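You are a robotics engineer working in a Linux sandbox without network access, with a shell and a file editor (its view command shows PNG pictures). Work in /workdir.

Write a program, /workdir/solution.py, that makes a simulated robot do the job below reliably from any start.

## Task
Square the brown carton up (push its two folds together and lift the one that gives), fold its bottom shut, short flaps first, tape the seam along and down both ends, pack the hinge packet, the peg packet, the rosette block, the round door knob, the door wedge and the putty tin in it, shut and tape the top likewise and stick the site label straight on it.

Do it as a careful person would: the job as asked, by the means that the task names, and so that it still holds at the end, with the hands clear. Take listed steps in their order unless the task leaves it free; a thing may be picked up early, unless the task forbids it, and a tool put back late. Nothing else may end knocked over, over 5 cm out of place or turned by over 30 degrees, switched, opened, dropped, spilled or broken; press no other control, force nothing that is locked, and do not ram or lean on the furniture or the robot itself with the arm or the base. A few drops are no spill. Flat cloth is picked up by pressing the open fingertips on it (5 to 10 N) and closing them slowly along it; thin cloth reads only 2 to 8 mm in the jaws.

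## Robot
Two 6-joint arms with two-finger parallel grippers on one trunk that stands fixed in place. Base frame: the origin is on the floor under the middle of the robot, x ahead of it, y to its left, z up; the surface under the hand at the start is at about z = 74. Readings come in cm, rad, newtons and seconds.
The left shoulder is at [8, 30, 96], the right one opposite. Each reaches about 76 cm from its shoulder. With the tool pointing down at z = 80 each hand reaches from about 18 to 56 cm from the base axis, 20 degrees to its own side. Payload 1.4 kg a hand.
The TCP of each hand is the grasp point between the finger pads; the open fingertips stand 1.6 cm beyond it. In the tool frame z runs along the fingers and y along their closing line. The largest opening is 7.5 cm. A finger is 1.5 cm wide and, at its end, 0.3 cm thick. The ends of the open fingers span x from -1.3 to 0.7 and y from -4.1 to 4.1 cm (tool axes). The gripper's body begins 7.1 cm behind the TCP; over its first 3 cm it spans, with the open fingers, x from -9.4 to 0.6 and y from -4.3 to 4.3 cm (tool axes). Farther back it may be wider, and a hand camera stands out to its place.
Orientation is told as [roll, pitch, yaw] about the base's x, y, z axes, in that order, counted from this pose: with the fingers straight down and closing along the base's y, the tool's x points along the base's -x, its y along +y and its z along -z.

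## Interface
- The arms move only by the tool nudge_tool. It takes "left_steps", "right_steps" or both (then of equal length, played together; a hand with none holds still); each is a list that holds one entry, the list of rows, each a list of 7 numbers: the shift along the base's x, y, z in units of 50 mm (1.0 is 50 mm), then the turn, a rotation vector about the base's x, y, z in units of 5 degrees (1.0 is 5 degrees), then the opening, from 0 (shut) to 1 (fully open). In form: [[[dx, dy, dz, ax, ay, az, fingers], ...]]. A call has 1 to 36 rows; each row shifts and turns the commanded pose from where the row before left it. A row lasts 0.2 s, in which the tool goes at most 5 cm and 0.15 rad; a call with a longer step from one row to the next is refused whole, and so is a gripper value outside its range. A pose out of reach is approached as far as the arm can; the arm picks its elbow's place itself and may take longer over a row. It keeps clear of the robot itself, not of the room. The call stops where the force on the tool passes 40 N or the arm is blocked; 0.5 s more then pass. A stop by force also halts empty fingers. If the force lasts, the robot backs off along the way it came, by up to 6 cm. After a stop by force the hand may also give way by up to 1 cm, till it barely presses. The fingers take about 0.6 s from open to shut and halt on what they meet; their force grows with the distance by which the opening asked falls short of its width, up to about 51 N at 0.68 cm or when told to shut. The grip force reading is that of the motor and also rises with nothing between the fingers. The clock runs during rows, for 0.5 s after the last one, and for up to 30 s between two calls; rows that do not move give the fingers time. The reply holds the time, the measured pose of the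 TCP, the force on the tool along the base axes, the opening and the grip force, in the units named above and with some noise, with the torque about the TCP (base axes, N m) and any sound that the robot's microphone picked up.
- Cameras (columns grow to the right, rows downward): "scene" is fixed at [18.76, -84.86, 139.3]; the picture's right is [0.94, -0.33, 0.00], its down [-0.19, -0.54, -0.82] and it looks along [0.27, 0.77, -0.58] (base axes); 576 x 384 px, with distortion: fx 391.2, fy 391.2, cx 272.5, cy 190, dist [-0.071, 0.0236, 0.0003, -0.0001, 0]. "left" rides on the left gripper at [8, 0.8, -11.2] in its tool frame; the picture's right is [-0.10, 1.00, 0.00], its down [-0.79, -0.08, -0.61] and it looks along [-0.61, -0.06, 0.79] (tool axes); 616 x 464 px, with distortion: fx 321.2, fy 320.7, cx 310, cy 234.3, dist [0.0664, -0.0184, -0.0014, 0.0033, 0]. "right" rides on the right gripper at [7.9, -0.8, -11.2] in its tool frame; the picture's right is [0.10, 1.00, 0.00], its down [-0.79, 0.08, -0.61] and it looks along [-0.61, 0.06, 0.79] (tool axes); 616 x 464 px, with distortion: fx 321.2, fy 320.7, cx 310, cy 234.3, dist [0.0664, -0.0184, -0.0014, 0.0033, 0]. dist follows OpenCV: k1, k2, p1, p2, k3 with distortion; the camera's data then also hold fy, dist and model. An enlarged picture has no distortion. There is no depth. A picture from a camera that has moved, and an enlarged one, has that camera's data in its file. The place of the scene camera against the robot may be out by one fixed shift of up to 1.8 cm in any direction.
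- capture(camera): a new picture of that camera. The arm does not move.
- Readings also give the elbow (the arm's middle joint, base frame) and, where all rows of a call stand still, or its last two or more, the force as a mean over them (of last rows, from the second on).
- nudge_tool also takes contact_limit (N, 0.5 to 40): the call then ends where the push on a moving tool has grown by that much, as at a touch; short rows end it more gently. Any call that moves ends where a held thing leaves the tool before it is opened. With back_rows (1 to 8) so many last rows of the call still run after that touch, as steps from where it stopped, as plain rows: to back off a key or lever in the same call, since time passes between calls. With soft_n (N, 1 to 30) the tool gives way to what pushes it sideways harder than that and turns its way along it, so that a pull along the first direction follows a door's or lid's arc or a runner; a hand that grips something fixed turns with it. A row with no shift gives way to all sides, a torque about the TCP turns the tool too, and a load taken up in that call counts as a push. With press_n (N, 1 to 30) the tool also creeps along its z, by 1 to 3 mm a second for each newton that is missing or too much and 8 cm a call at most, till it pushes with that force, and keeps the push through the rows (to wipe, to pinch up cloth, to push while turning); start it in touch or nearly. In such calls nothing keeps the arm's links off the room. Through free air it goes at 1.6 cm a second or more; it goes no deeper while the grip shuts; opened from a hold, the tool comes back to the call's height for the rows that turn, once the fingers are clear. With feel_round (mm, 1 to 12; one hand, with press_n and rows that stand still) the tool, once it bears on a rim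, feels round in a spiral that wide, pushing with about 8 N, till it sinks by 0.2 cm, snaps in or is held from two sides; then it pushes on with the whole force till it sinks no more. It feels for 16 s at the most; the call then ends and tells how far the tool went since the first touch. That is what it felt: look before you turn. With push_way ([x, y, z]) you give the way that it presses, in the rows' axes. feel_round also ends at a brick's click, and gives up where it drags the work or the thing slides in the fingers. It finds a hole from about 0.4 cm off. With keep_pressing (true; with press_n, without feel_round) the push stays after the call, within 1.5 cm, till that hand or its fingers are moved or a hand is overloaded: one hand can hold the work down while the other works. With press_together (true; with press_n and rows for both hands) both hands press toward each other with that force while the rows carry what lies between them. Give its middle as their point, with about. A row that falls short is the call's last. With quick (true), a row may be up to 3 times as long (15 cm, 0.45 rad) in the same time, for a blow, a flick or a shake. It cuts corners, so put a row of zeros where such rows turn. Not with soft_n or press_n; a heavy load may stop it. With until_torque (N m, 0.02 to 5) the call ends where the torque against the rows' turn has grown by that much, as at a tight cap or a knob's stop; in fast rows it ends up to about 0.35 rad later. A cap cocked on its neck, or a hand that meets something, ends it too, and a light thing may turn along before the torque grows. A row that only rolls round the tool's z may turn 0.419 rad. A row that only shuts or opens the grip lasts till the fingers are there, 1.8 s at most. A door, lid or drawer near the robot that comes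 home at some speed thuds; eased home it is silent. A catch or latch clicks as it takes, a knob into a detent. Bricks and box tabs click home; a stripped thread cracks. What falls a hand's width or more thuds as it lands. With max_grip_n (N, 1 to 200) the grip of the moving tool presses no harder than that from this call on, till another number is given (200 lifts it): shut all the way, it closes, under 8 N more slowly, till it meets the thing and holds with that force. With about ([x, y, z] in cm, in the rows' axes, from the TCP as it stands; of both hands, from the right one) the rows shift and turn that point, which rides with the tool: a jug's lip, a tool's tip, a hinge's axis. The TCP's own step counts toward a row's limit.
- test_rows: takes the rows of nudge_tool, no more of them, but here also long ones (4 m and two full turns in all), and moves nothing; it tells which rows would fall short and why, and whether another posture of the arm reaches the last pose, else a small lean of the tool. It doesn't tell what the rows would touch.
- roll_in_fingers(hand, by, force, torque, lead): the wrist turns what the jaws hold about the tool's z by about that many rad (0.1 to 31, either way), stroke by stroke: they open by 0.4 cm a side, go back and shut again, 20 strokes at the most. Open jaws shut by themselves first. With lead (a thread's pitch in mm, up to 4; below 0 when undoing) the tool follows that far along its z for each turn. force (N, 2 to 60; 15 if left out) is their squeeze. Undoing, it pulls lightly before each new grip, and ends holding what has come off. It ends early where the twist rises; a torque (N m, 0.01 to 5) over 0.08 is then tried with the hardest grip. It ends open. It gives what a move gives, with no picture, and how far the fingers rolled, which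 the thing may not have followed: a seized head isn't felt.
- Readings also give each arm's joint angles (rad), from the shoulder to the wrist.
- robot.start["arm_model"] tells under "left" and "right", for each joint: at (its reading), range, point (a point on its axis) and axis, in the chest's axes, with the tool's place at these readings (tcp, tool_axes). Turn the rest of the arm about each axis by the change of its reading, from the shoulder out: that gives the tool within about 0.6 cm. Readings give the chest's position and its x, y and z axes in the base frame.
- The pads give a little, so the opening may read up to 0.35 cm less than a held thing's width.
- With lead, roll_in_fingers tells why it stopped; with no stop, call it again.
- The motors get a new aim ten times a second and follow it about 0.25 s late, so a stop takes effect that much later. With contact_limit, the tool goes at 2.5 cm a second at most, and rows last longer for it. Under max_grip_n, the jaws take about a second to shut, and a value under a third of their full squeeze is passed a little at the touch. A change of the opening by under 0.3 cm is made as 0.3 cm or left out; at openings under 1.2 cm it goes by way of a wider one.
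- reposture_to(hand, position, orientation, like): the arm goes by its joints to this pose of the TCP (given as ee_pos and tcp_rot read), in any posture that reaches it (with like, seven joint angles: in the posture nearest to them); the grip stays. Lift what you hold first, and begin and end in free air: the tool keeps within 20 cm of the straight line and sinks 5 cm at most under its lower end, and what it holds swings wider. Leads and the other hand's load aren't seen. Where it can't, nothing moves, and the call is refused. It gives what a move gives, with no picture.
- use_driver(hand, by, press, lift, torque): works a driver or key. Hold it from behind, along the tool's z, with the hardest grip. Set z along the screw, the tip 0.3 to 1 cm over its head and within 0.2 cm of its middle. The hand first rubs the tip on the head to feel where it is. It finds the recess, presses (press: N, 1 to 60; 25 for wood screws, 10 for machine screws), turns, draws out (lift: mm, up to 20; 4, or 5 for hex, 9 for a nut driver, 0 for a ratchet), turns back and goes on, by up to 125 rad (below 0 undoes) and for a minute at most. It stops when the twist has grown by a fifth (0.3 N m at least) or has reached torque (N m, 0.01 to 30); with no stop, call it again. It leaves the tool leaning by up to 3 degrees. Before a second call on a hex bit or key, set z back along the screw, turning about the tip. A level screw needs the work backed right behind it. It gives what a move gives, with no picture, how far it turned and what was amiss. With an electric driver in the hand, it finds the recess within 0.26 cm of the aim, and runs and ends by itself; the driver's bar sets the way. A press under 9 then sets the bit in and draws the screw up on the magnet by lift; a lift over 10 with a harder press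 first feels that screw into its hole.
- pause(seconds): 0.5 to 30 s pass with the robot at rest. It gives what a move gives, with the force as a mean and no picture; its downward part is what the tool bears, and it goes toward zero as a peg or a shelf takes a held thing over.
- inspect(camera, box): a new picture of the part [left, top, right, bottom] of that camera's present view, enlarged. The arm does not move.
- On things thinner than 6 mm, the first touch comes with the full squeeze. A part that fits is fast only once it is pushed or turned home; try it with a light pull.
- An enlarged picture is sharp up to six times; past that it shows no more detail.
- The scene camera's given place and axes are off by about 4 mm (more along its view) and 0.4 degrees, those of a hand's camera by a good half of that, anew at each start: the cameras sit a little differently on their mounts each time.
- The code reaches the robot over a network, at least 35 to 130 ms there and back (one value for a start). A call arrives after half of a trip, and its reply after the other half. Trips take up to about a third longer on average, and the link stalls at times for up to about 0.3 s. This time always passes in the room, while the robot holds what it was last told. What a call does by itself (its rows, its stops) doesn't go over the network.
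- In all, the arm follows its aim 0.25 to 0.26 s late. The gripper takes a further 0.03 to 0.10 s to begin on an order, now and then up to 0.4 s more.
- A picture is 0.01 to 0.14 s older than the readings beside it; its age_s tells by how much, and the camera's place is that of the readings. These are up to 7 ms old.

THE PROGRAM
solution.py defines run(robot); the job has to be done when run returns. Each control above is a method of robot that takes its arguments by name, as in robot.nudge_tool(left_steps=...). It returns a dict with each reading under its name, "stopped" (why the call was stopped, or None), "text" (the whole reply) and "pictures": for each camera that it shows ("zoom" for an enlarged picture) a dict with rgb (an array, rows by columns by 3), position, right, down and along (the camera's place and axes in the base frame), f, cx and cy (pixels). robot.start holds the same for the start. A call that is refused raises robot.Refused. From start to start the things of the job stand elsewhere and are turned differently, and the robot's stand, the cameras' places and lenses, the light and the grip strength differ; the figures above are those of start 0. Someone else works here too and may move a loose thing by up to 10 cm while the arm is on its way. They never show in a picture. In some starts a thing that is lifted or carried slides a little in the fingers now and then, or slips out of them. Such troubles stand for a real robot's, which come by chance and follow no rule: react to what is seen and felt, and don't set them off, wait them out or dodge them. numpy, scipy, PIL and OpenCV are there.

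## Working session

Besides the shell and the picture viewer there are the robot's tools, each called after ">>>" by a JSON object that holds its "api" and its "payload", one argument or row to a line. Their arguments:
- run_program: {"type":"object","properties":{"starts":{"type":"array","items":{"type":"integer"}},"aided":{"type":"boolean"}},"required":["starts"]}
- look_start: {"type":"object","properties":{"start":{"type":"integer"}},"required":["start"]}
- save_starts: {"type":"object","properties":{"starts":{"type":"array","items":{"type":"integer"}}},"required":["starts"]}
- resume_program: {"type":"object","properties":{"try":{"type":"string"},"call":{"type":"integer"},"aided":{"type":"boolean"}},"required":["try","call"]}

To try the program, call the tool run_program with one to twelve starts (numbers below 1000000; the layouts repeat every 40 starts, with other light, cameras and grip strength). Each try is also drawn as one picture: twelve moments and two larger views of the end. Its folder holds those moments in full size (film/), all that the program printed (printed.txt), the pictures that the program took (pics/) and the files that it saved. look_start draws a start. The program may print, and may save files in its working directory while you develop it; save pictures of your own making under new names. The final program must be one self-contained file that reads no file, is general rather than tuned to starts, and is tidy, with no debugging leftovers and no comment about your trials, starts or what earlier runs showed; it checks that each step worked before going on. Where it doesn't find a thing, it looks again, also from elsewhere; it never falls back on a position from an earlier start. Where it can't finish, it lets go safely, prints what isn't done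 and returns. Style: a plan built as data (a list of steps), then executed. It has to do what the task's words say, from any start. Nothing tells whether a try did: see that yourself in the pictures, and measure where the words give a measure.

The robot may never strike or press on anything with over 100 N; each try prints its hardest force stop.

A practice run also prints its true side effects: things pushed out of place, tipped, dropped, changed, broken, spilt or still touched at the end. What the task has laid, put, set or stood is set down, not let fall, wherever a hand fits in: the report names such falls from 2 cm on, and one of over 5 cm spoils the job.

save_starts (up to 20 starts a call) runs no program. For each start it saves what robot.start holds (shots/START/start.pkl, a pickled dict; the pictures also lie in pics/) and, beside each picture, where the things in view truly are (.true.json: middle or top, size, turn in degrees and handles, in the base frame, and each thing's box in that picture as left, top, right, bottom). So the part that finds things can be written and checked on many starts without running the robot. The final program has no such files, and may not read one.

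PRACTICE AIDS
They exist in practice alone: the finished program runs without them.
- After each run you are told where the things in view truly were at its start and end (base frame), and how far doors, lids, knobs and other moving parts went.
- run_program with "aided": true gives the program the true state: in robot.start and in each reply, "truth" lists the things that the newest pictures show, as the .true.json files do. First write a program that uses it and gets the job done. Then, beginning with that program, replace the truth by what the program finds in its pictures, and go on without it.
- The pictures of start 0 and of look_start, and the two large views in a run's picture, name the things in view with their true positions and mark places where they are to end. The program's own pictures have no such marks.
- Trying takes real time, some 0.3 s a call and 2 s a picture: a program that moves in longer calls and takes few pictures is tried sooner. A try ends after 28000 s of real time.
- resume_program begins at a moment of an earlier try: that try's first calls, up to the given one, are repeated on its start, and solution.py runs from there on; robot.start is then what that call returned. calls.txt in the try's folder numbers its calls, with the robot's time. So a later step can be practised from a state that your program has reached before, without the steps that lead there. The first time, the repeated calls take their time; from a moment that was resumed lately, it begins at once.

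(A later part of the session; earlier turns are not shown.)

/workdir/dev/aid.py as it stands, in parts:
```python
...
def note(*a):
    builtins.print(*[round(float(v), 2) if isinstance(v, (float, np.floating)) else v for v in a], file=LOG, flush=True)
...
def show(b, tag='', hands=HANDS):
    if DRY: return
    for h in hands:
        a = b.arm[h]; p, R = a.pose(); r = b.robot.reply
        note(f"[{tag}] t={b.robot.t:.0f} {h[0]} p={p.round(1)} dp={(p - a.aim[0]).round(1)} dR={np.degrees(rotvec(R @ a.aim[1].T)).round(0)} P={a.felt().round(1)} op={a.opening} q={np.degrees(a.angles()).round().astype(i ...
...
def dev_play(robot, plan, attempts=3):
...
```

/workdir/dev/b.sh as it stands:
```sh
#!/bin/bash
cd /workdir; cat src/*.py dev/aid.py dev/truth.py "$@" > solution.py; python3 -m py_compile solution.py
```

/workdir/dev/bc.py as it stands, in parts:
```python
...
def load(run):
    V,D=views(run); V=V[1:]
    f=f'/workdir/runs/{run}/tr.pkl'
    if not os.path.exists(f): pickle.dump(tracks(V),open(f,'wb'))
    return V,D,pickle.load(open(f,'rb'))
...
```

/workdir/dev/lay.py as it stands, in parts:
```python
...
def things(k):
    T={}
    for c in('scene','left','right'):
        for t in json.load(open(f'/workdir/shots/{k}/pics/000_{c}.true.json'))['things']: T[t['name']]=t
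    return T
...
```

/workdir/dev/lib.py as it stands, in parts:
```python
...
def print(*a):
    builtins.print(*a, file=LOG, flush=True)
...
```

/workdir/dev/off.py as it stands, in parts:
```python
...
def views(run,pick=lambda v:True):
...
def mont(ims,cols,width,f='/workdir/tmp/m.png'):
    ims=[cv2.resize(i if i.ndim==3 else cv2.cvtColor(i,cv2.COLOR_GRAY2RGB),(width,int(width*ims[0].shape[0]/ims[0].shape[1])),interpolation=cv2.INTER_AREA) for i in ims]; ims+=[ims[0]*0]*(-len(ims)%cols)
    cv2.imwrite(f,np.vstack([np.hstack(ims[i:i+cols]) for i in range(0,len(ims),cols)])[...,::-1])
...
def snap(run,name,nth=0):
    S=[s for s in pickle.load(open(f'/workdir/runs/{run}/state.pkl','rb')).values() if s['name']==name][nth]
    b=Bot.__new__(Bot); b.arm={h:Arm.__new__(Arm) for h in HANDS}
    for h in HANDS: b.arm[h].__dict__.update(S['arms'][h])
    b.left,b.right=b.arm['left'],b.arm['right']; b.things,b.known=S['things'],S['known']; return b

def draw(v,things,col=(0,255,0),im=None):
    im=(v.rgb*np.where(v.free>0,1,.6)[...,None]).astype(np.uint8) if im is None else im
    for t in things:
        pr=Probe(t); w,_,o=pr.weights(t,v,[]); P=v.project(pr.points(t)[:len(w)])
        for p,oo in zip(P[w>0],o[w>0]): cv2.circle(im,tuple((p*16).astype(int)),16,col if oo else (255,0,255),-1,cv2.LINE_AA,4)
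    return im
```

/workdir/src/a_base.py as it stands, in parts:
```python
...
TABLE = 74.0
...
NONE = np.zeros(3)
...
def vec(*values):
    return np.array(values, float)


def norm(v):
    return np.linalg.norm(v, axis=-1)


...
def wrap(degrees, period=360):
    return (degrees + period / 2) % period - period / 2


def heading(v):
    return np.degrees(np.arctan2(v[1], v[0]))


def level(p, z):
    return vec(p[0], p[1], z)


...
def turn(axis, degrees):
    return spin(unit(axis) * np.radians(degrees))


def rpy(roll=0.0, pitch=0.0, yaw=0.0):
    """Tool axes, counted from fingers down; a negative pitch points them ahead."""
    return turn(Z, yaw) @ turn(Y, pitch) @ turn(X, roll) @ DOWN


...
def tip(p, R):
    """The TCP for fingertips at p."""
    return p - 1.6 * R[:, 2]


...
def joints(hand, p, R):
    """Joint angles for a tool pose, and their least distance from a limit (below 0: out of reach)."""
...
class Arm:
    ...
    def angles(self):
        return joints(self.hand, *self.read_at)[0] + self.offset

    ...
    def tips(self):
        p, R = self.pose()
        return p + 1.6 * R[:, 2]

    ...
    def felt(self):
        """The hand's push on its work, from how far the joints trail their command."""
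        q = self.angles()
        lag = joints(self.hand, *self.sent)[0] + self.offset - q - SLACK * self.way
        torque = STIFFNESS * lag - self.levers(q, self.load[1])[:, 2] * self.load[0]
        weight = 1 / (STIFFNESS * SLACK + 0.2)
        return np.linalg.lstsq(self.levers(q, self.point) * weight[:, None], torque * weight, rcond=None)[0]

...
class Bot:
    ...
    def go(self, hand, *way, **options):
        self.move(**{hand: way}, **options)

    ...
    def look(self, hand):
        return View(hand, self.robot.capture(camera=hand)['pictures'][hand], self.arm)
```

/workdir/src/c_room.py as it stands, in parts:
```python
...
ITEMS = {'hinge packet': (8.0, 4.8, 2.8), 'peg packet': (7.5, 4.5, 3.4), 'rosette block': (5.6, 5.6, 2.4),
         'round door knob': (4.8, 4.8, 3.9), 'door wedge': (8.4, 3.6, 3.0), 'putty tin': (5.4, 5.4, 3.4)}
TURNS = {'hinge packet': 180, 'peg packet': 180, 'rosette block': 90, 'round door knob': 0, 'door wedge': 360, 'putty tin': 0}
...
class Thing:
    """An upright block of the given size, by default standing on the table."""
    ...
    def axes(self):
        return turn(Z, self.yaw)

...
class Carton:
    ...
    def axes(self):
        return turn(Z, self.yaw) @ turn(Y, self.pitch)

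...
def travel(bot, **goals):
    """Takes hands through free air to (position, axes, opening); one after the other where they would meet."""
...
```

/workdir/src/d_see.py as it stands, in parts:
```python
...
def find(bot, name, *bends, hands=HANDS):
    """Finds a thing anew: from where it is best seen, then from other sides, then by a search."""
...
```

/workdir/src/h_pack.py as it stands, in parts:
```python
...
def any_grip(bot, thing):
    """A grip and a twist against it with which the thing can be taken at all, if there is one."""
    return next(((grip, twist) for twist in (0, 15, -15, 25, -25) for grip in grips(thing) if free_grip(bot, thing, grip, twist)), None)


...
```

```bash
cd /workdir; cat dev/off.py; ls runs/107_start42/pics | tail -5; sed -n 140,276p src/c_room.py
```

```text
"""offline: from off import *  -> all of src + views(run)"""
import sys,glob,pickle,os,json,time,numpy as np
np.set_printoptions(precision=2,suppress=True,linewidth=170,legacy='1.25')
exec(''.join(open(f).read() for f in sorted(glob.glob('/workdir/src/*.py'))))
def note(*a): print(*a)
import types
SOL = sys.modules['sol'] = types.ModuleType('sol')
for _c in (Thing, Carton, Label): _c.__module__ = 'sol'; setattr(SOL, _c.__name__, _c)
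def views(run,pick=lambda v:True):
    d=f'/workdir/runs/{run}'; D=pickle.load(open(d+'/views.pkl','rb'))
    if not os.path.exists(d+'/sums.pkl'): pickle.dump({int(cv2.imread(f).sum()):f for f in glob.glob(d+'/pics/*.png')},open(d+'/sums.pkl','wb'))
    S=pickle.load(open(d+'/sums.pkl','rb')); out=[]
    for w in D['views']:
        v=View.__new__(View); v.__dict__.update(w)
        if not pick(v) or v.sum not in S: continue
        v.file=S[v.sum]; v.rgb=cv2.imread(v.file)[...,::-1].copy(); v.free=np.full(v.rgb.shape[:2],255,np.uint8)
        v.maps={}
        if v.camera in HANDS: cv2.fillPoly(v.free,[FINGER_OUTLINE],0)
        if hasattr(v,'table'): v.hide_arms()
        out.append(v)
    return out,D
def mont(ims,cols,width,f='/workdir/tmp/m.png'):
    ims=[cv2.resize(i if i.ndim==3 else cv2.cvtColor(i,cv2.COLOR_GRAY2RGB),(width,int(width*ims[0].shape[0]/ims[0].shape[1])),interpolation=cv2.INTER_AREA) for i in ims]; ims+=[ims[0]*0]*(-len(ims)%cols)
    cv2.imwrite(f,np.vstack([np.hstack(ims[i:i+cols]) for i in range(0,len(ims),cols)])[...,::-1])
def recal(run):
    """survey views of a run, calibrated afresh (cached)"""
    V,D=views(run); f=f'/workdir/runs/{run}/cal.pkl'; V=V[:22]
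    if not os.path.exists(f):
        for v in V: v.eye,v.axes=v.given
        found,_=adjust(V[1:]); V[0].correct(None,found['scene'][1]); pickle.dump((found,[(v.eye,v.axes) for v in V]),open(f,'wb'))
    found,P=pickle.load(open(f,'rb'))
    for v,p in zip(V,P): v.eye,v.axes=p; v.arms={h:(q+found[h][0],o) for h,(q,o) in v.arms.items()}
    return V,D
def poly(im,v,P,col=(0,255,0),k=1,closed=True):
    P=np.array(P); Q=np.vstack([np.linspace(a,b,12) for a,b in zip(P,np.roll(P,-1,0))][:None if closed else -1]); px=v.project(Q)*k+(k-1)/2
    for a,b in zip(px,px[1:]):
        if np.isfinite(a+b).all() and abs(a).max()<1e4: cv2.line(im,tuple((a*16).astype(int)),tuple((b*16).astype(int)),col,1,cv2.LINE_AA,4)
def drawblock(im,v,t,col=(0,255,0),k=1):
    C=lambda z:[t.centre+t.axes@(t.size/2*vec(a,b,z)) for a,b in((1,1),(1,-1),(-1,-1),(-1,1))]
    poly(im,v,C(1),col,k); poly(im,v,C(-1),col,k)
    for a,b in zip(C(1),C(-1)): poly(im,v,[a,b],col,k,False)
def snap(run,name,nth=0):
    S=[s for s in pickle.load(open(f'/workdir/runs/{run}/state.pkl','rb')).values() if s['name']==name][nth]
    b=Bot.__new__(Bot); b.arm={h:Arm.__new__(Arm) for h in HANDS}
    for h in HANDS: b.arm[h].__dict__.update(S['arms'][h])
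    b.left,b.right=b.arm['left'],b.arm['right']; b.things,b.known=S['things'],S['known']; return b

def draw(v,things,col=(0,255,0),im=None):
    im=(v.rgb*np.where(v.free>0,1,.6)[...,None]).astype(np.uint8) if im is None else im
    for t in things:
        pr=Probe(t); w,_,o=pr.weights(t,v,[]); P=v.project(pr.points(t)[:len(w)])
        for p,oo in zip(P[w>0],o[w>0]): cv2.circle(im,tuple((p*16).astype(int)),16,col if oo else (255,0,255),-1,cv2.LINE_AA,4)
    return im
922_zoom.png
923_right.json
923_right.png
925_left.json
925_left.png

def balls(points, radius):
    return np.column_stack([points, np.broadcast_to(radius, len(points))])


def moved(spheres, p, R):
    return balls(p + spheres[:, :3] @ R.T, spheres[:, 3])


def body(hand, q, opening):
    """Spheres (centre and radius) that fill an arm with its hand."""
    p, R, points, axes = chain(hand, q)
    radius = 0.3 + 0.15 * (FINGER[:, 1] + 1.3)
    fingers = [np.column_stack([FINGER[:, 0], s * (opening / 2 + radius - 0.15), -FINGER[:, 1], radius]) for s in (1, -1)]
    motor = SIDE[hand] * axes[4] * 7.2
    return np.vstack([moved(np.vstack([*fingers, PALM]), p, R), balls(line(points[4], points[4] + motor, 3), 3.1),
                      balls(line(points[3], points[3] + motor, 2), 3.3), balls(line(points[3], points[2], 7), 4.3),
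                      balls(line(points[2], points[1], 6), 5.0)])


def gap(a, b):
    return (cdist(a[:, :3], b[:, :3]) - a[:, 3:] - b[:, 3]).min()


def room(spheres, blocks):
    return min((block.distance(spheres[:, :3]) - spheres[:, 3]).min() for block in blocks)


class Limb:
    """The other arm, as something to keep clear of."""

    def __init__(self, arm):
        self.spheres = np.vstack([body(arm.hand, joints(arm.hand, *arm.aim)[0], 7.5 * arm.grip), moved(arm.held, *arm.aim)])

    def distance(self, points):
        return (cdist(points, self.spheres[:, :3]) - self.spheres[:, 3]).min(1)


def blocks_of(bot, *but):
    return [thing.block() for name, thing in bot.things.items() if name not in but]


def clearance(bot, hand, pose, opening, blocks, least=0.0):
    """How far the arm and what it holds keep from the blocks, the table and the platform; below 0 out of reach."""
    q, margin = joints(hand, *pose)
    if margin < least:
        return 30 * margin - 5
    spheres = body(hand, q, opening)
    plain = room(spheres[:-3], [PLATFORM])
    spheres = np.vstack([spheres, moved(bot.arm[hand].held, *pose)])
    return min(plain, room(spheres, blocks or [PLATFORM]), (spheres[:, 2] - spheres[:, 3]).min() - TABLE + 1.5)


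def ways_between(hand, start, end):
    """Ways from pose to pose: through the joints, then over rising heights, then by postures off to the side."""
    for height in (0, 86, 92, 98, 104, 110):
        rise, fall = ([(q, R) for q in line(p, level(p, max(p[2], height)), int(max(height - p[2], 0) / 3) + 1)]
                      for p, R in (start, end))
        rise, fall = ([part[0]] + [pose for pose in part[1:] if joints(hand, *pose)[1] > 0] for part in (rise, fall))
        yield rise[1:] + swing(hand, rise[-1], fall[-1]) + fall[-2::-1]
    chance, ends = np.random.default_rng(0), np.array([joints(hand, *pose)[0] for pose in (start, end)])
    for spread in line(0.15, 0.5, 120):
        q = chance.dirichlet((1, 1)) @ ends + spread * chance.normal(size=6)
        by = chain(hand, np.clip(q, LIMITS[:, 0] + 0.1, LIMITS[:, 1] - 0.1))[:2]
        yield swing(hand, start, by) + swing(hand, by, end)


def route(bot, hand, end, opening, blocks):
    """The first way to a pose that keeps clear of all things; at its ends it may be as near as they are."""
    start = bot.arm[hand].aim
    width = 7.5 * max(opening, bot.arm[hand].grip)
    least = min(0.01, reach(hand, (start, end))) - 0.01
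    ends = [(pose[0], clearance(bot, hand, pose, width, blocks, least)) for pose in (start, end)]
    best = (-np.inf, None)
    for way in ways_between(hand, start, end):
        spare = np.inf
        for pose in way:
            asked = min(2.5, *(free - 0.3 + 0.25 * norm(pose[0] - p) for p, free in ends))
            spare = min(spare, clearance(bot, hand, pose, width, blocks, least) - asked)
            if spare < best[0]:
                break
        if spare > best[0] + 0.2 or spare >= 0:
            best = spare, way
        if spare >= 0:
            break
    require(best[0] > -3, f'no free way for the {hand} hand')
    return [(*pose, opening) for pose in best[1]]


def travel(bot, **goals):
    """Takes hands through free air to (position, axes, opening); one after the other where they would meet."""
    def least_gap(stages):
        at = {h: bot.arm[h].aim for h in HANDS}
        gaps = []
        for stage in stages:
            for k in range(max(map(len, stage.values()))):
                at.update({h: way[min(k, len(way) - 1)][:2] for h, way in stage.items()})
                gaps.append(gap(*(body(h, joints(h, *at[h])[0], 7.5) for h in HANDS)))
        return min(min(gaps), 3.0)

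    for arm in [bot.arm[h] for h in HANDS if h not in goals and not norm(bot.arm[h].push) and not bot.arm[h].holds]:
        if any(room(body(h, joints(h, *goal[:2])[0], 7.5), [Limb(arm)]) < 2 for h, goal in goals.items()):
            goals[arm.hand] = *posture(arm.hand, ASIDE), 1
    blocks = blocks_of(bot) + [Limb(bot.arm[h]) for h in HANDS if h not in goals]
    ways = {h: route(bot, h, goal[:2], goal[2], blocks) for h, goal in goals.items()}
    singly = [{h: way} for h, way in ways.items()]
    stages = max(([ways], singly, singly[::-1]), key=least_gap)
    if len(goals) == 2 and least_gap(stages) < 1:
        for hand, other, goal in (('right', bot.left, (*posture('right', ASIDE), goals['right'][2])),
                                  ('left', bot.right, goals['left']), ('right', bot.left, goals['right'])):
            bot.go(hand, *route(bot, hand, goal[:2], goal[2], blocks + [Limb(other)]), step=4.5, turn_step=0.14)
    else:
        for stage in stages:
            bot.move(**stage, step=4.5, turn_step=0.14)
    bot.regain()


def eyeing(target, bearing, slope, distance):
    """The tool pose whose camera sees a point beside the fingers, looking along a bearing and down a slope."""
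    out = -turn(Z, bearing) @ X
    R = end_on(out, 90 - slope - 20)
    return target + distance * (out * cos(slope) + Z * sin(slope)) - R @ vec(8, 0, -11.2), R


def end_on(out, lean):
    """Tool axes for a hand that leans toward `out` and closes across it, with its camera on that side."""
    return frame(-Z * cos(lean) - out * sin(lean), np.cross(out, Z))


def against(edge, way, R, depth):
    """The TCP at which shut fingers, pushing along `way` with their tips `depth` below a level edge, touch it."""
    h = np.linspace(-1.6, 4.6, 63)
    back = np.interp(h, [-1.6, 0, 2.5, 3.8, 4.6], [-0.6, -2, -4.5, -6.5, -9.4])
    rims = np.vstack([np.column_stack([x, s * (0.79 + 0.305 * h), -h]) for x in (back, 0.59 - 0.07 * h) for s in (1, -1)])
    rims = rims @ R.T
    height, along = rims[:, 2].min() + depth, np.cross(Z, way)
    return edge - Z * height - way * (rims[rims[:, 2] <= height] @ way).max() - along * (1.2 * R[:, 2] @ along)
```

```bash
cd /workdir; cat > tmp/v.py <<'EOF'
import sys; sys.path.insert(0,'dev')
from off import *
V,D=views('107_start42',lambda v: 1028<v.t<1080 and getattr(v,'name','')=='putty tin')
ims=[draw(v,[v.found]) for v in V[:4]]; print([v.t for v in V])
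V,D=views('107_start49',lambda v: 614<v.t<656 and getattr(v,'name','')=='peg packet')
ims+=[draw(v,[v.found]) for v in V[:2]]; print([v.t for v in V])
mont(ims,3,520)
EOF
timeout 200 python3 tmp/v.py
```

```text
[1033.7, 1055.5, 1058.2, 1069.3, 1072.0, 1076.5, 1079.1]
[620.2, 645.4, 646.8, 648.2]
```

View /workdir/tmp/m.png

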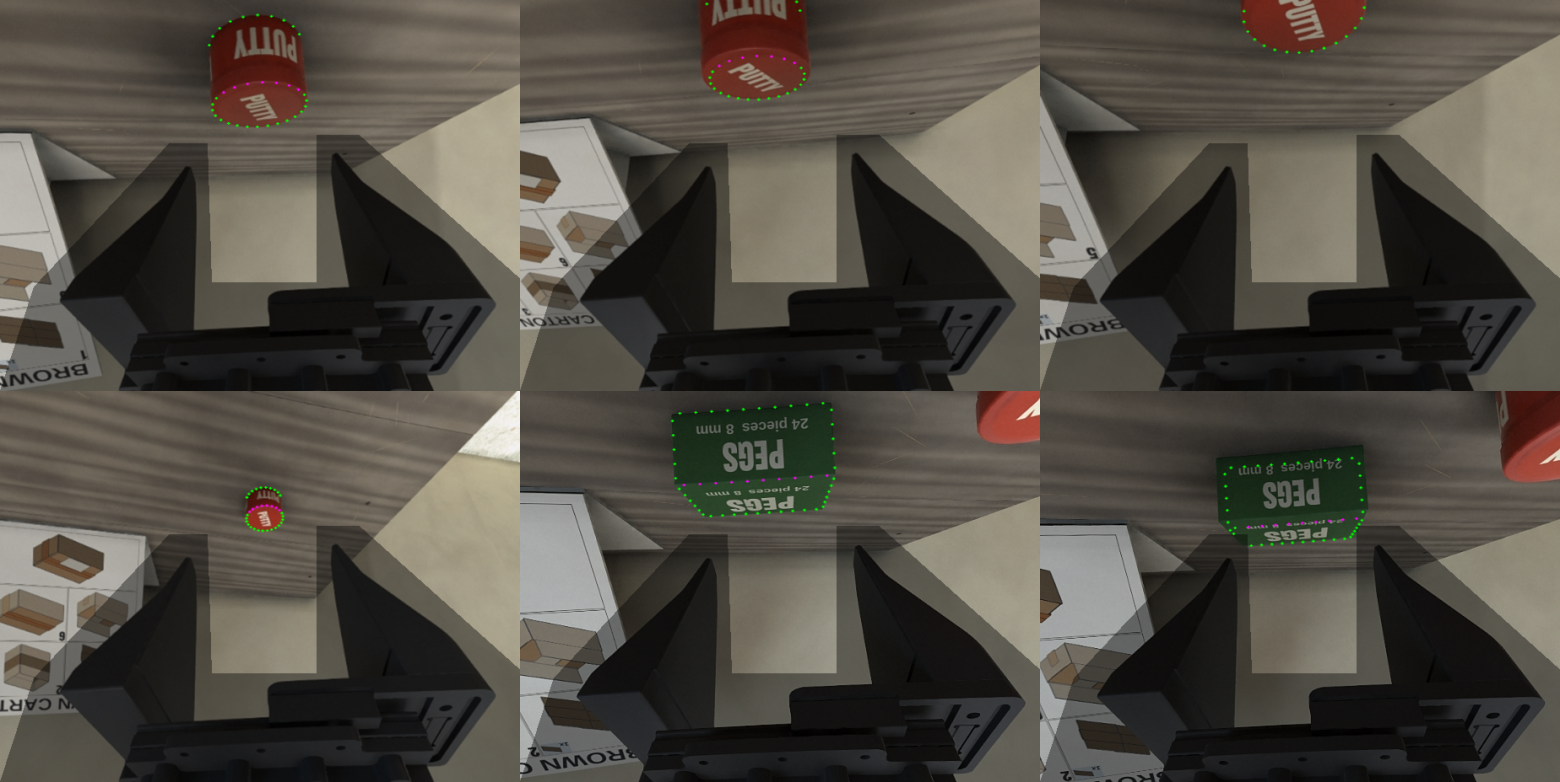

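```bash
cd /workdir; cat > tmp/v.py <<'EOF'
import sys; sys.path.insert(0,'dev')
from off import *
for lean in (35,40,45,50,55,60,65):
    out=[]
    for z in (75,76.3,81):
      for bend in (20,30,40):
        R=rpy(0,-lean); r=max(r for r in np.arange(50,85,.1) if np.degrees(joints('left',tip(vec(6+r,30,z),R),R)[0][2])-13.76>bend)
        out.append(round(r,1))
    p=tip(vec(70,30,76.3),R); print(lean,out,'cam z',round((p+R@vec(8,0,-11.2))[2],1), np.degrees(joints('left',p,R)[0]).round())
import re
R=[]
for f in glob.glob('shots/*/pics/*scene*.true.json')+glob.glob('shots/*/*scene*.true.json'):
    T=json.load(open(f)); T=T['things'] if isinstance(T,dict) and 'things' in T else T
    for t in T:
        if t['name'] in ITEMS:
            d=vec(*t['centre'][:2])-vec(6,30)
            if norm(d)>61: R.append((round(norm(d),1),f.split('/')[1],t['name'],round(wrap(t['yaw']-heading(d),180))))
print(sorted(R)[::-1]); print(len(glob.glob('shots/*')))
EOF
timeout 200 python3 tmp/v.py; cat dev/x3.py
```

```text
35 [63.8, 62.8, 61.5, 63.7, 62.8, 61.4, 63.2, 62.2, 60.8] cam z 82.2 [-0. 77. 31. 37. 90.  0.]
40 [65.9, 64.9, 63.5, 65.8, 64.8, 63.5, 65.3, 64.4, 63.0] cam z 81.0 [-0. 69. 51. 21. 90.  0.]
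45 [67.8, 66.8, 65.5, 67.8, 66.8, 65.5, 67.4, 66.4, 65.1] cam z 79.7 [-0. 64. 63.  8. 90.  0.]
50 [69.6, 68.6, 67.3, 69.6, 68.6, 67.3, 69.4, 68.4, 67.0] cam z 78.4 [-0. 62. 72. -3. 90.  0.]
55 [71.2, 70.2, 68.9, 71.2, 70.3, 68.9, 71.2, 70.2, 68.8] cam z 77.1 [ -0.  60.  79. -14.  90.   0.]
60 [72.6, 71.6, 70.3, 72.7, 71.7, 70.4, 72.8, 71.8, 70.4] cam z 75.8 [ -0.  60.  84. -24.  90.   0.]
65 [73.8, 72.8, 71.4, 73.9, 72.9, 71.6, 74.2, 73.2, 71.8] cam z 74.5 [ -0.  60.  89. -34.  90.   0.]
[(69.6, '9', 'peg packet', 89), (68.4, '2', 'putty tin', 10), (68.3, '19', 'door wedge', 23), (65.4, '1', 'round door knob', 73), (65.2, '11', 'putty tin', -83), (64.5, '8', 'rosette block', -74), (64.3, '9', 'putty tin', -83), (63.6, '10', 'door wedge', -40), (63.5, '18', 'round door knob', -41), (62.9, '16', 'putty tin', -47), (62.6, '6', 'peg packet', -42), (62.3, '5', 'putty tin', -6), (62.0, '11', 'door wedge', -11), (61.5, '8', 'peg packet', -16), (61.5, '3', 'rosette block', -52), (61.3, '6', 'rosette block', 46), (61.0, '1', 'door wedge', -33)]
20
def gaps(bot, tag):
    a = bot.right; p, R = a.sent; r = bot.robot.reply
    note(tag, 't=%.1f' % bot.robot.t, a.pose()[0].round(1), 'gap %.1f' % norm(p - a.read_at[0]), 'dR %.1f' % np.degrees(norm(rotvec(R @ a.read_at[1].T))),
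         np.degrees(joints('right', p, R)[0] - joints('right', *a.read_at)[0]).round(1), r['right_contact_force'], (r['stopped'] or '')[:18])
def probe(bot):
    a = bot.right
    def send(goals):
        todo = finely([a.sent], [(g,) for g in goals['right']])
        r = bot.take(bot.robot.robot.nudge_tool(right_steps=[rows_of(a.sent, [t[0] for t in todo])])); bot.robot.reply = r; bot.robot.t = r['t']
        a.sent = todo[-1][0][:2]; gaps(bot, '  rows %d' % len(todo))
        if r['stopped']:
            bot.wait(1); gaps(bot, '    waited')
            p, R = a.sent
            bot.take(bot.robot.reposture_to(hand='right', position=p.tolist(), orientation=Rotation.from_matrix(R @ DOWN).as_euler('xyz').tolist())); gaps(bot, '    reposture')
    bot.send = send
    way = route(bot, 'right', rolling(bot, -16, 4, 8)[:2], 0, blocks_of(bot) + [Limb(bot.left)])
    F = dict(step=4.5, turn_step=0.14)
    note('to via'); bot.go('right', *way[:11], **F)
    note('down 5, up 5'); bot.go('right', *way[9:4:-1], **F); bot.go('right', *way[6:11], **F)
    note('down 1, up 1'); bot.go('right', way[9], **F); bot.go('right', way[10], **F)
    note('down 5, up 5 with rest'); bot.go('right', *way[9:4:-1], **F); bot.go('right', *way[6:11], rest=4, **F)
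    note('hover'); bot.go('right', *way[11:], **F)
    note('sight'); bot.go('right', rolling(bot, -15.5, 3.2, 8), settle=1)
    note('lower'); bot.go('right', rolling(bot, -17, -3, 8), step=1.5)
    note('raise'); bot.go('right', rolling(bot, -17, 4, 8), step=1.5)
    note('raise'); bot.go('right', rolling(bot, -17, 8, 8), step=1.5)
    raise Stop
def run(robot): dev_play(robot, [('x', [(always, probe)] * 14)], 1)
```

```bash
cd /workdir; cat > dev/x3.py <<'EOF'
def probe(bot):
    name = 'peg packet'; find(bot, name, hands=['left'])
    def tell(tag):
        bot.look('left'); t = bot.robot.truth[name]
        show(bot, tag, ['left']); note('    ', t['centre'], t['yaw'], t.get('tilt'), 'tips', bot.left.tips().round(1), bot.robot.reply['left_contact_force'])
    for lean, force, opening in ((52, 3, 0.25), (52, 7, 0.0), (55, 3, 0.6)):
        thing = bot.things[name]; bearing = heading(thing.centre - vec(6, 30, 0)); out = turn(Z, bearing) @ X
        R = rpy(0, -lean, bearing); p = tip(level(thing.centre + 0.6 * out, TABLE + 3.4 + 0.5), R)
        travel(bot, left=(p + 5 * Z, R, opening)); bot.go('left', (p + 1.5 * Z,), settle=1); tell('over %d %d' % (lean, force))
        bot.go('left', (p,), step=0.4, rest=1); tell('on')
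        bot.go('left', (p, None, None, -force * Z), step=0.4, rest=1); tell('press')
        for d in (1, 2):
            bot.go('left', (p - d * out,), step=0.4, rest=1); tell('drag %d' % d)
        bot.go('left', (None, None, None, NONE), (p - 2 * out + 5 * Z,), step=1.5)
        find(bot, name, hands=['left'])
    raise Stop
def run(robot): dev_play(robot, [('x', [(always, probe)] * 32)], 1)
EOF
dev/b.sh dev/x3.py; sed -n 305,309p runs/107_start49/calls.txt | cut -c1-100
```

```text
305 609.3 s nudge_tool
306 610.8 s nudge_tool
307 614.2 s nudge_tool
308 620.2 s nudge_tool
309 620.2 s capture
```

>>> {"api": "resume_program", "payload": {
  "try": "107_start49",
  "call": 307,
  "aided": true
}}

```text
start 49: the program ran to its end; ended at 660 s after 47 calls; force stops 0; side effects: none; picture: runs/108_start49/film.png
truly, at the start (base frame, cm): brown carton middle [49.5, 22.0, 74.2], turned -88.0 degrees; hinge packet middle [40.8, 40.5, 75.4], turned -28.0 degrees; brown carton inside top [45.1, 21.8, 82.8], turned -88.0 degrees; peg packet middle [73.4, 47.2, 75.7], turned -77.0 degrees; rosette block middle [53.8, 51.0, 75.2], turned -68.0 degrees; round door knob middle [45.4, 58.0, 75.9], turned 170.0 degrees; door wedge middle [65.3, 38.6, 75.5], turned -10.0 degrees; putty tin middle [64.9, 55.9, 75.7], turned -59.0 degrees; site label middle [63.0, -31.9, 81.5], turned -97.0 degrees; brown carton back bottom flap middle [40.8, 4.7, 75.2], turned to 0.0 degrees (shut 90.0, open 0.0); brown carton right bottom flap middle [41.3, 1.2, 74.5], turned to -0.0 degrees (shut 90.0, open 0.0); brown carton left bottom flap middle [40.4, 25.2, 74.9], turned to 0.0 degrees (shut 90.0, open 0.0); brown carton front bottom flap middle [40.2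, 21.6, 74.2], turned to 0.0 degrees (shut 90.0, open 0.0); brown carton back wall middle [50.2, 5.0, 75.2], turned to 178.0 degrees (shut 90.0, open 0.0); brown carton left wall middle [49.4, 25.5, 74.9], turned to 2.0 degrees (shut 90.0, open 0.0); brown carton back top flap middle [59.6, 5.4, 75.2], turned to 0.0 degrees (shut 90.0, open 0.0)
truly, at the end (base frame, cm): brown carton middle [35.5, 1.7, 79.2], turned 94.0 degrees; hinge packet middle [41.3, 3.0, 76.0], turned -85.0 degrees; peg packet middle [73.4, 47.2, 75.7], turned -77.0 degrees; rosette block middle [41.7, -4.8, 76.0], turned -175.0 degrees; round door knob middle [45.4, 58.0, 75.9], turned 170.0 degrees; door wedge middle [48.3, -4.7, 76.2], turned -83.0 degrees; putty tin middle [64.9, 55.9, 75.7], turned -59.0 degrees; site label middle [63.0, -31.9, 81.5], turned -97.0 degrees; brown carton left top flap middle [45.0, -9.5, 88.2], turned to 0.0 degrees (shut 90.0, open 0.0); brown carton front top flap middle [35.6, 1.7, 88.6], turned to 1.2 degrees (shut 90.0, open 0.0); brown carton left wall middle [45.0, -9.5, 79.2], turned to 88.0 degrees (shut 90.0, open 0.0); brown carton right top flap middle [43.2, 14.9, 88.2], turned to -1.5 degrees (shut 90.0, open 0.0); brown carton left bottom flap middle [44.6, -5.2, 74.6], turned to 90.0 degrees (shut 90.0, open 0.0); brown carton back top flap middle [52.7, 3.5, 88.6], turned to 1.5 degrees (shut 90.0, open 0.0); brown carton right wall middle [43.3, 14.8, 79.2], turned to 88.0 degrees (shut 90.0, open 0.0); blue tape gun middle [38.5, -45.5, 76.9], turned 31.0 degrees
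truly, parts that move: brown carton back bottom flap turns from 90 (shut) to 0 (open) degrees: 0 at the start, -2.4 to 90.5 on the way, 90.3 at the end; brown carton right bottom flap turns from 90 (shut) to 0 (open) degrees: -0 at the start, -1.4 to 165.6 on the way, 90 at the end; brown carton left bottom flap turns from 90 (shut) to 0 (open) degrees: 0 at the start, 0 to 162.9 on the way, 90 at the end; brown carton front bottom flap turns from 90 (shut) to 0 (open) degrees: 0 at the start, -0.1 to 90.5 on the way, 90.3 at the end; brown carton back wall turns from 90 (shut) to 0 (open) degrees: 178 at the start, 45 to 178 on the way, 92 at the end; brown carton left wall turns from 90 (shut) to 0 (open) degrees: 2 at the start, 2 to 135 on the way, 88 at the end; brown carton back top flap turns from 90 (shut) to 0 (open) degrees: 0 at the start, -1.2 to 2.4 on the way, 1.5 at the end; brown carton left top flap turns from 90 (shut) to 0 (open) degrees: 0 at the start, 0 to 0 on the way, 0 at the end
```

```bash
cd /workdir; cut -c1-170 runs/108_start49/log.txt
```

```text
resumed /workdir/runs/107_start49/index.pkl 614.2 0.06 pack_one
   seen peg packet [72.  46.7] 103 m=0.16[ 0.82  0.67 25.6 ] | err [-0.3 -0.1] 0
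[over 52 3] t=623 l p=[71.5 46.1 80.1] dp=[ 0.1 -0.4 -0.3] dR=[-0.  0. -0.] P=[-0.6 -0.1  1.5] op=1.85 q=[-14  70  48   9  90   0] lag=[ 0 -2  1 -2  1 -1]
     [73.4, 47.2, 75.7] -77.0 0 tips [72.7 46.4 79.1] [5.9, 1.7, -2.0]
[on] t=625 l p=[71.7 46.3 79.1] dp=[ 0.3 -0.2  0.2] dR=[ 0. -1. -0.] P=[-0.8 -0.3  1.1] op=1.85 q=[-14  71  49   7  90   0] lag=[ 1  1  1 -1  1 -1]
     [73.4, 47.2, 75.7] -77.0 0 tips [72.9 46.6 78.1] [-1.5, 0.2, 0.6]
[press] t=626 l p=[71.6 46.3 78.7] dp=[ 0.2 -0.2 -0.2] dR=[ 0. -0. -0.] P=[-1.8 -0.6 -1. ] op=1.85 q=[-14  72  49   7  90   0] lag=[ 1  2  2  2  1 -1]
     [73.4, 47.2, 75.7] -77.0 0 tips [72.8 46.6 77.7] [-2.7, -0.2, 3.8]
[drag 1] t=627 l p=[71.  46.2 78.9] dp=[ 0.5 -0.1 -0. ] dR=[ 1. -1. -0.] P=[-3.6 -1.   0. ] op=1.85 q=[-14  69  55   2  90   0] lag=[ 1 -1  2  2  1 -1]
     [73.4, 47.2, 75.7] -77.0 0 tips [72.2 46.5 77.9] [5.4, 1.6, 2.1]
[drag 2] t=629 l p=[70.  45.9 78.9] dp=[ 0.5 -0.1 -0. ] dR=[ 0. -1. -0.] P=[-3.4 -1.  -0. ] op=1.85 q=[-14  66  61   0  90   0] lag=[ 0 -1  2  2  1 -1]
     [73.4, 47.2, 75.7] -77.0 0 tips [71.2 46.2 77.9] [5.9, 1.9, 4.1]
   seen peg packet [72.3 46.9] 103 m=0.14[ 0.82  0.63 25.57] | err [0.1 0.1] 0
[over 52 7] t=637 l p=[72.  47.  80.8] dp=[0.3 0.3 0.4] dR=[ 0. -1.  0.] P=[-0.6 -0.8  0.8] op=0.0 q=[-15  71  45  10  90   0] lag=[0 1 0 1 1 1]
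     [73.4, 47.2, 75.7] -77.0 0 tips [73.3 47.3 79.9] [-7.9, -1.9, 1.5]
[on] t=638 l p=[71.9 47.1 79.2] dp=[0.2 0.3 0.3] dR=[-0. -1.  0.] P=[-0.8 -1.   1.1] op=0.0 q=[-15  73  46   8  90   0] lag=[ 0  1  1 -1  1  1]
     [73.4, 47.2, 75.7] -77.0 0 tips [73.1 47.4 78.2] [-2.8, -1.2, 1.1]
[press] t=640 l p=[71.7 47.  78.5] dp=[ 0.   0.3 -0.4] dR=[-0. -0.  1.] P=[-2.2 -1.4 -4.4] op=0.0 q=[-15  74  46   8  90   0] lag=[0 3 3 5 1 0]
     [73.4, 47.2, 75.7] -77.0 0 tips [73.  47.4 77.5] [-2.2, 0.4, 6.5]
[drag 1] t=641 l p=[71.  46.9 78.6] dp=[ 0.3  0.4 -0.2] dR=[-0. -1.  1.] P=[-3.  -1.7 -3.9] op=0.0 q=[-15  70  53   4  90   0] lag=[0 1 4 5 1 0]
     [73.4, 47.2, 75.7] -77.0 0 tips [72.2 47.2 77.7] [5.4, 1.6, 5.6]
[drag 2] t=643 l p=[70.1 46.7 78.6] dp=[ 0.3  0.4 -0.2] dR=[-0. -1.  1.] P=[-3.6 -1.8 -3.5] op=0.0 q=[-15  67  59   1  90   1] lag=[0 1 4 6 1 0]
     [73.4, 47.2, 75.7] -77.0 0 tips [71.3 47.  77.7] [4.8, 1.4, 5.3]
   seen peg packet [72.4 47.2] 103 m=0.15[ 0.81  0.65 25.59] | err [0.2 0.4] 0
[over 55 3] t=650 l p=[72.  46.7 80.8] dp=[ 0.3 -0.3  0.5] dR=[-0. -1. -1.] P=[ 0.7  0.  -0.3] op=4.48 q=[-14  69  52   3  89   0] lag=[ 1  1 -1  1  0 -1]
     [73.4, 47.2, 75.7] -77.0 0 tips [73.3 47.1 79.9] [-8.4, -1.7, 0.5]
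[on] t=652 l p=[72.1 46.8 78.9] dp=[ 0.4 -0.2  0.1] dR=[-0. -1. -1.] P=[-0.7 -0.3  0.8] op=4.48 q=[-14  71  52   1  89   0] lag=[ 1  1  1 -1  0 -1]
     [73.4, 47.2, 75.7] -77.0 0 tips [73.4 47.1 78. ] [-2.4, -0.9, 1.0]
[press] t=653 l p=[72.  46.8 78.7] dp=[ 0.3 -0.2 -0.2] dR=[ 0. -1. -1.] P=[-1.5 -0.6 -1.4] op=4.48 q=[-14  71  52   1  90   0] lag=[ 1  2  2  2  0 -1]
     [73.4, 47.2, 75.7] -77.0 0 tips [73.3 47.1 77.8] [-1.1, -1.1, 3.9]
[drag 1] t=655 l p=[71.5 46.6 78.8] dp=[ 0.7 -0.1 -0. ] dR=[ 1. -2. -1.] P=[-4.6 -1.3  0.2] op=4.48 q=[-14  69  58  -3  89  -1] lag=[ 1 -1  3  3  0  0]
     [73.4, 47.2, 75.7] -77.0 0 tips [72.8 46.9 77.9] [6.4, 2.5, 1.9]
[drag 2] t=656 l p=[70.4 46.4 78.8] dp=[ 0.6 -0.1 -0. ] dR=[ 1. -1. -1.] P=[-4.2 -1.2  0. ] op=4.48 q=[-14  66  63  -6  89  -1] lag=[ 1 -1  2  3  0  0]
     [73.4, 47.2, 75.7] -77.0 0 tips [71.7 46.7 77.9] [6.0, 0.7, 2.2]
   seen peg packet [72.5 46.8] 102 m=0.13[ 0.82  0.62 25.58] | err [ 0.2 -0.1] -0
```

```bash
cd /workdir; cat > tmp/v.py <<'EOF'
import sys; sys.path.insert(0,'dev')
from off import *
b=snap('107_start49','pack_one',2); b.things={}
for name in ITEMS:
    out=[]
    for yaw in range(0,(TURNS[name] or 1)//2+1,15 if name!='door wedge' else 30):
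        lo,hi=55,75
        while hi-lo>.3:
            r=(lo+hi)/2; t=Thing(ITEMS[name],vec(6,30,0)+r*turn(Z,15)@X,yaw+15,name=name)
            lo,hi=(r,hi) if any_grip(b,t) else (lo,r)
        out.append((yaw,round(lo,1)))
    print(name,out)
EOF
timeout 500 python3 tmp/v.py
```

```text
hinge packet [(0, 70.9), (15, 70.9), (30, 70.8), (45, 69.7), (60, 67.2), (75, 63.3), (90, 58.1)]
peg packet [(0, 70.3), (15, 70.3), (30, 70.2), (45, 69.1), (60, 66.7), (75, 63.1), (90, 58.0)]
rosette block [(0, 69.7), (15, 69.7), (30, 69.5), (45, 68.6)]
round door knob [(0, 68.3)]
door wedge [(0, 70.9), (30, 70.8), (60, 67.2), (90, 58.1), (120, 65.8), (150, 68.9), (180, 68.9)]
putty tin [(0, 68.3)]
```

```bash
cd /workdir; cat > dev/x3.py <<'EOF'
def probe(bot):
    name = 'peg packet'; find(bot, name, hands=['left'])
    def tell(tag):
        bot.look('left'); t = bot.robot.truth[name]
        note(tag, t['centre'], t['yaw'], t.get('tilt'), 'tips', bot.left.tips().round(1), 'P', bot.left.felt().round(1), bot.robot.reply['left_contact_force'], np.degrees(bot.left.angles()).round()[1:4])
    for lean, force in ((61, 3),):
        thing = bot.things[name]; bearing = heading(thing.centre - vec(6, 30, 0)); out = turn(Z, bearing) @ X
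        R = rpy(0, -lean, bearing); p = tip(level(thing.centre + 3.7 * out, TABLE + 3.4 - 0.1), R); note(joints('left', p, R))
        travel(bot, left=(p - 3 * out + 5 * Z, R, 0.3)); bot.go('left', (p + 2 * Z,), step=1, settle=1); tell('over')
        bot.go('left', (p,), step=0.4, rest=1); tell('on')
        bot.go('left', (p, None, None, -force * Z), step=0.4, rest=1); tell('press')
        for d in (1, 2, 3):
            bot.go('left', (p - d * out, None, None, -force * Z - 2 * out), step=0.4, rest=1); tell('drag %d' % d)
        bot.go('left', (None, None, None, NONE), (p - 3 * out + 5 * Z,), step=1.5)
        find(bot, name, hands=['left'])
    thing = bot.things[name]; bearing = heading(thing.centre - vec(6, 30, 0)); out = turn(Z, bearing) @ X; u = thing.axes[:, 0]
    R = rpy(0, -50, bearing); p = tip(level(thing.centre + 5.6 * u - 0.3 * out, TABLE + 1.3), R); note(joints('left', p, R))
    travel(bot, left=(p + 5 * Z, R, 0)); bot.go('left', (p,), step=1, settle=1); tell('beside')
    p = p - 1.2 * u
    for d in range(1, 7):
        bot.go('left', (p - d * (u + 0.5 * out),), step=0.4, rest=1); tell('sweep %d' % d)
    raise Stop
def run(robot): dev_play(robot, [('x', [(always, probe)] * 32)], 1)
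EOF
dev/b.sh dev/x3.py
```

```text
(no output)
```

>>> {"api": "resume_program", "payload": {
  "try": "107_start49",
  "call": 307,
  "aided": true
}}

```text
start 49: the program ran to its end; ended at 650 s after 35 calls; force stops 0; side effects: site pegs is still touched; picture: runs/109_start49/film.png
truly, at the start (base frame, cm): brown carton middle [49.5, 22.0, 74.2], turned -88.0 degrees; hinge packet middle [40.8, 40.5, 75.4], turned -28.0 degrees; brown carton inside top [45.1, 21.8, 82.8], turned -88.0 degrees; peg packet middle [73.4, 47.2, 75.7], turned -77.0 degrees; rosette block middle [53.8, 51.0, 75.2], turned -68.0 degrees; round door knob middle [45.4, 58.0, 75.9], turned 170.0 degrees; door wedge middle [65.3, 38.6, 75.5], turned -10.0 degrees; putty tin middle [64.9, 55.9, 75.7], turned -59.0 degrees; site label middle [63.0, -31.9, 81.5], turned -97.0 degrees; brown carton back bottom flap middle [40.8, 4.7, 75.2], turned to 0.0 degrees (shut 90.0, open 0.0); brown carton right bottom flap middle [41.3, 1.2, 74.5], turned to -0.0 degrees (shut 90.0, open 0.0); brown carton left bottom flap middle [40.4, 25.2, 74.9], turned to 0.0 degrees (shut 90.0, open 0.0); brown carton front bottom flap middle [40.2, 21.6, 74.2], turned to 0.0 degrees (shut 90.0, open 0.0); brown carton back wall middle [50.2, 5.0, 75.2], turned to 178.0 degrees (shut 90.0, open 0.0); brown carton left wall middle [49.4, 25.5, 74.9], turned to 2.0 degrees (shut 90.0, open 0.0); brown carton back top flap middle [59.6, 5.4, 75.2], turned to 0.0 degrees (shut 90.0, open 0.0)
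truly, at the end (base frame, cm): brown carton middle [35.5, 1.7, 79.2], turned 94.0 degrees; hinge packet middle [41.3, 3.0, 76.0], turned -85.0 degrees; peg packet middle [72.3, 43.0, 75.7], turned -50.0 degrees; rosette block middle [41.7, -4.8, 76.0], turned -175.0 degrees; round door knob middle [45.4, 58.0, 75.9], turned 170.0 degrees; door wedge middle [48.3, -4.7, 76.2], turned -83.0 degrees; putty tin middle [64.9, 55.9, 75.7], turned -59.0 degrees; site label middle [63.0, -31.9, 81.5], turned -97.0 degrees; brown carton left top flap middle [45.0, -9.5, 88.2], turned to 0.0 degrees (shut 90.0, open 0.0); brown carton front top flap middle [35.6, 1.7, 88.6], turned to 1.2 degrees (shut 90.0, open 0.0); brown carton left wall middle [45.0, -9.5, 79.2], turned to 88.0 degrees (shut 90.0, open 0.0); brown carton left bottom flap middle [44.6, -5.2, 74.6], turned to 90.0 degrees (shut 90.0, open 0.0); brown carton back top flap middle [52.7, 3.5, 88.6], turned to 1.5 degrees (shut 90.0, open 0.0); brown carton front bottom flap middle [39.8, 2.0, 74.2], turned to 90.3 degrees (shut 90.0, open 0.0); blue tape gun middle [38.5, -45.5, 76.9], turned 31.0 degrees; brown carton right wall middle [43.3, 14.8, 79.2], turned to 88.0 degrees (shut 90.0, open 0.0)
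truly, parts that move: brown carton back bottom flap turns from 90 (shut) to 0 (open) degrees: 0 at the start, 0 to 0 on the way, 0 at the end; brown carton right bottom flap turns from 90 (shut) to 0 (open) degrees: -0 at the start, -0 to -0 on the way, -0 at the end; brown carton left bottom flap turns from 90 (shut) to 0 (open) degrees: 0 at the start, 0 to 90 on the way, 90 at the end; brown carton front bottom flap turns from 90 (shut) to 0 (open) degrees: 0 at the start, 0 to 90.3 on the way, 90.3 at the end; brown carton back wall turns from 90 (shut) to 0 (open) degrees: 178 at the start, 92 to 178 on the way, 92 at the end; brown carton left wall turns from 90 (shut) to 0 (open) degrees: 2 at the start, 2 to 88 on the way, 88 at the end; brown carton back top flap turns from 90 (shut) to 0 (open) degrees: 0 at the start, 0 to 1.5 on the way, 1.5 at the end; brown carton left top flap turns from 90 (shut) to 0 (open) degrees: 0 at the start, 0 to 0 on the way, 0 at the end
```

```bash
cd /workdir; cut -c1-170 runs/109_start49/log.txt
```

```text
resumed /workdir/runs/107_start49/index.pkl 614.2 0.06 pack_one
   seen peg packet [72.2 46.8] 103 m=0.19[ 0.83  0.72 25.58] | err [-0. -0.] 0
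(array([-0.25,  1.36,  0.77, -0.06,  1.57, -0.  ]), 0.3666337558457016)
over [73.4, 47.2, 75.7] -77.0 0 tips [76.  47.2 79.4] P [0.1 0.1 0.1] [-7.2, -1.7, 0.3] [76. 44. -0.]
on [73.4, 47.2, 75.7] -77.0 0 tips [76.  47.3 77.5] P [ 0.9  0.2 -0.3] [-7.8, -1.6, 1.2] [78. 43. -2.]
press [73.5, 47.2, 75.9] -77.0 5 tips [76.3 47.4 77.3] P [-2.6 -0.6 -1.3] [-4.2, -0.7, 3.5] [79. 42. -2.]
drag 1 [72.8, 47.0, 75.7] -77.0 0 tips [75.4 47.2 77.4] P [-7.  -1.8 -0.2] [6.3, 1.8, 2.6] [75. 51. -8.]
drag 2 [71.9, 46.8, 75.7] -77.0 0 tips [74.5 47.  77.4] P [-7.7 -2.   0.2] [7.0, 2.2, 4.6] [ 72.  57. -11.]
drag 3 [71.0, 46.6, 75.7] -77.0 0 tips [73.5 46.8 77.4] P [-8.2 -2.1  0.5] [7.1, 2.1, 2.8] [ 70.  63. -14.]
   seen peg packet [69.8 46.4] 103 m=0.19[ 0.8   0.73 25.67] | err [0.1 0.1] -1
(array([-0.35,  1.18,  1.07,  0.02,  1.49, -0.07]), 0.8679213080794601)
beside [70.8, 46.6, 75.7] -76.0 0 tips [68.4 51.6 75. ] P [-0.2 -0.3  0.8] [4.5, 1.5, -1.2] [68. 61.  1.]
sweep 1 [71.0, 46.2, 75.7] -74.0 0 tips [68.4 50.3 74.7] P [-3.2 -2.3  3.4] [4.9, 4.0, -2.3] [67. 65. -3.]
sweep 2 [71.3, 45.5, 75.7] -70.0 0 tips [68.1 49.1 74.7] P [-3.4 -2.3  3.6] [5.4, 3.2, -1.2] [66. 68. -4.]
sweep 3 [71.5, 44.9, 75.7] -66.0 0 tips [67.8 48.  74.7] P [-3.6 -2.4  3.8] [5.3, 3.1, -1.2] [64. 71. -6.]
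sweep 4 [71.8, 44.1, 75.7] -60.0 0 tips [67.6 46.7 74.7] P [-3.3 -2.   3.6] [5.4, 2.5, -1.6] [63. 73. -7.]
sweep 5 [72.1, 43.4, 75.7] -55.0 0 tips [67.3 45.4 74.7] P [-3.7 -1.8  3.9] [4.8, 2.5, -2.3] [62. 76. -8.]
sweep 6 [72.3, 43.0, 75.7] -50.0 0 tips [67.  44.4 74.7] P [-3.7 -1.8  3.9] [5.2, 2.4, -1.7] [61. 78. -9.]
```

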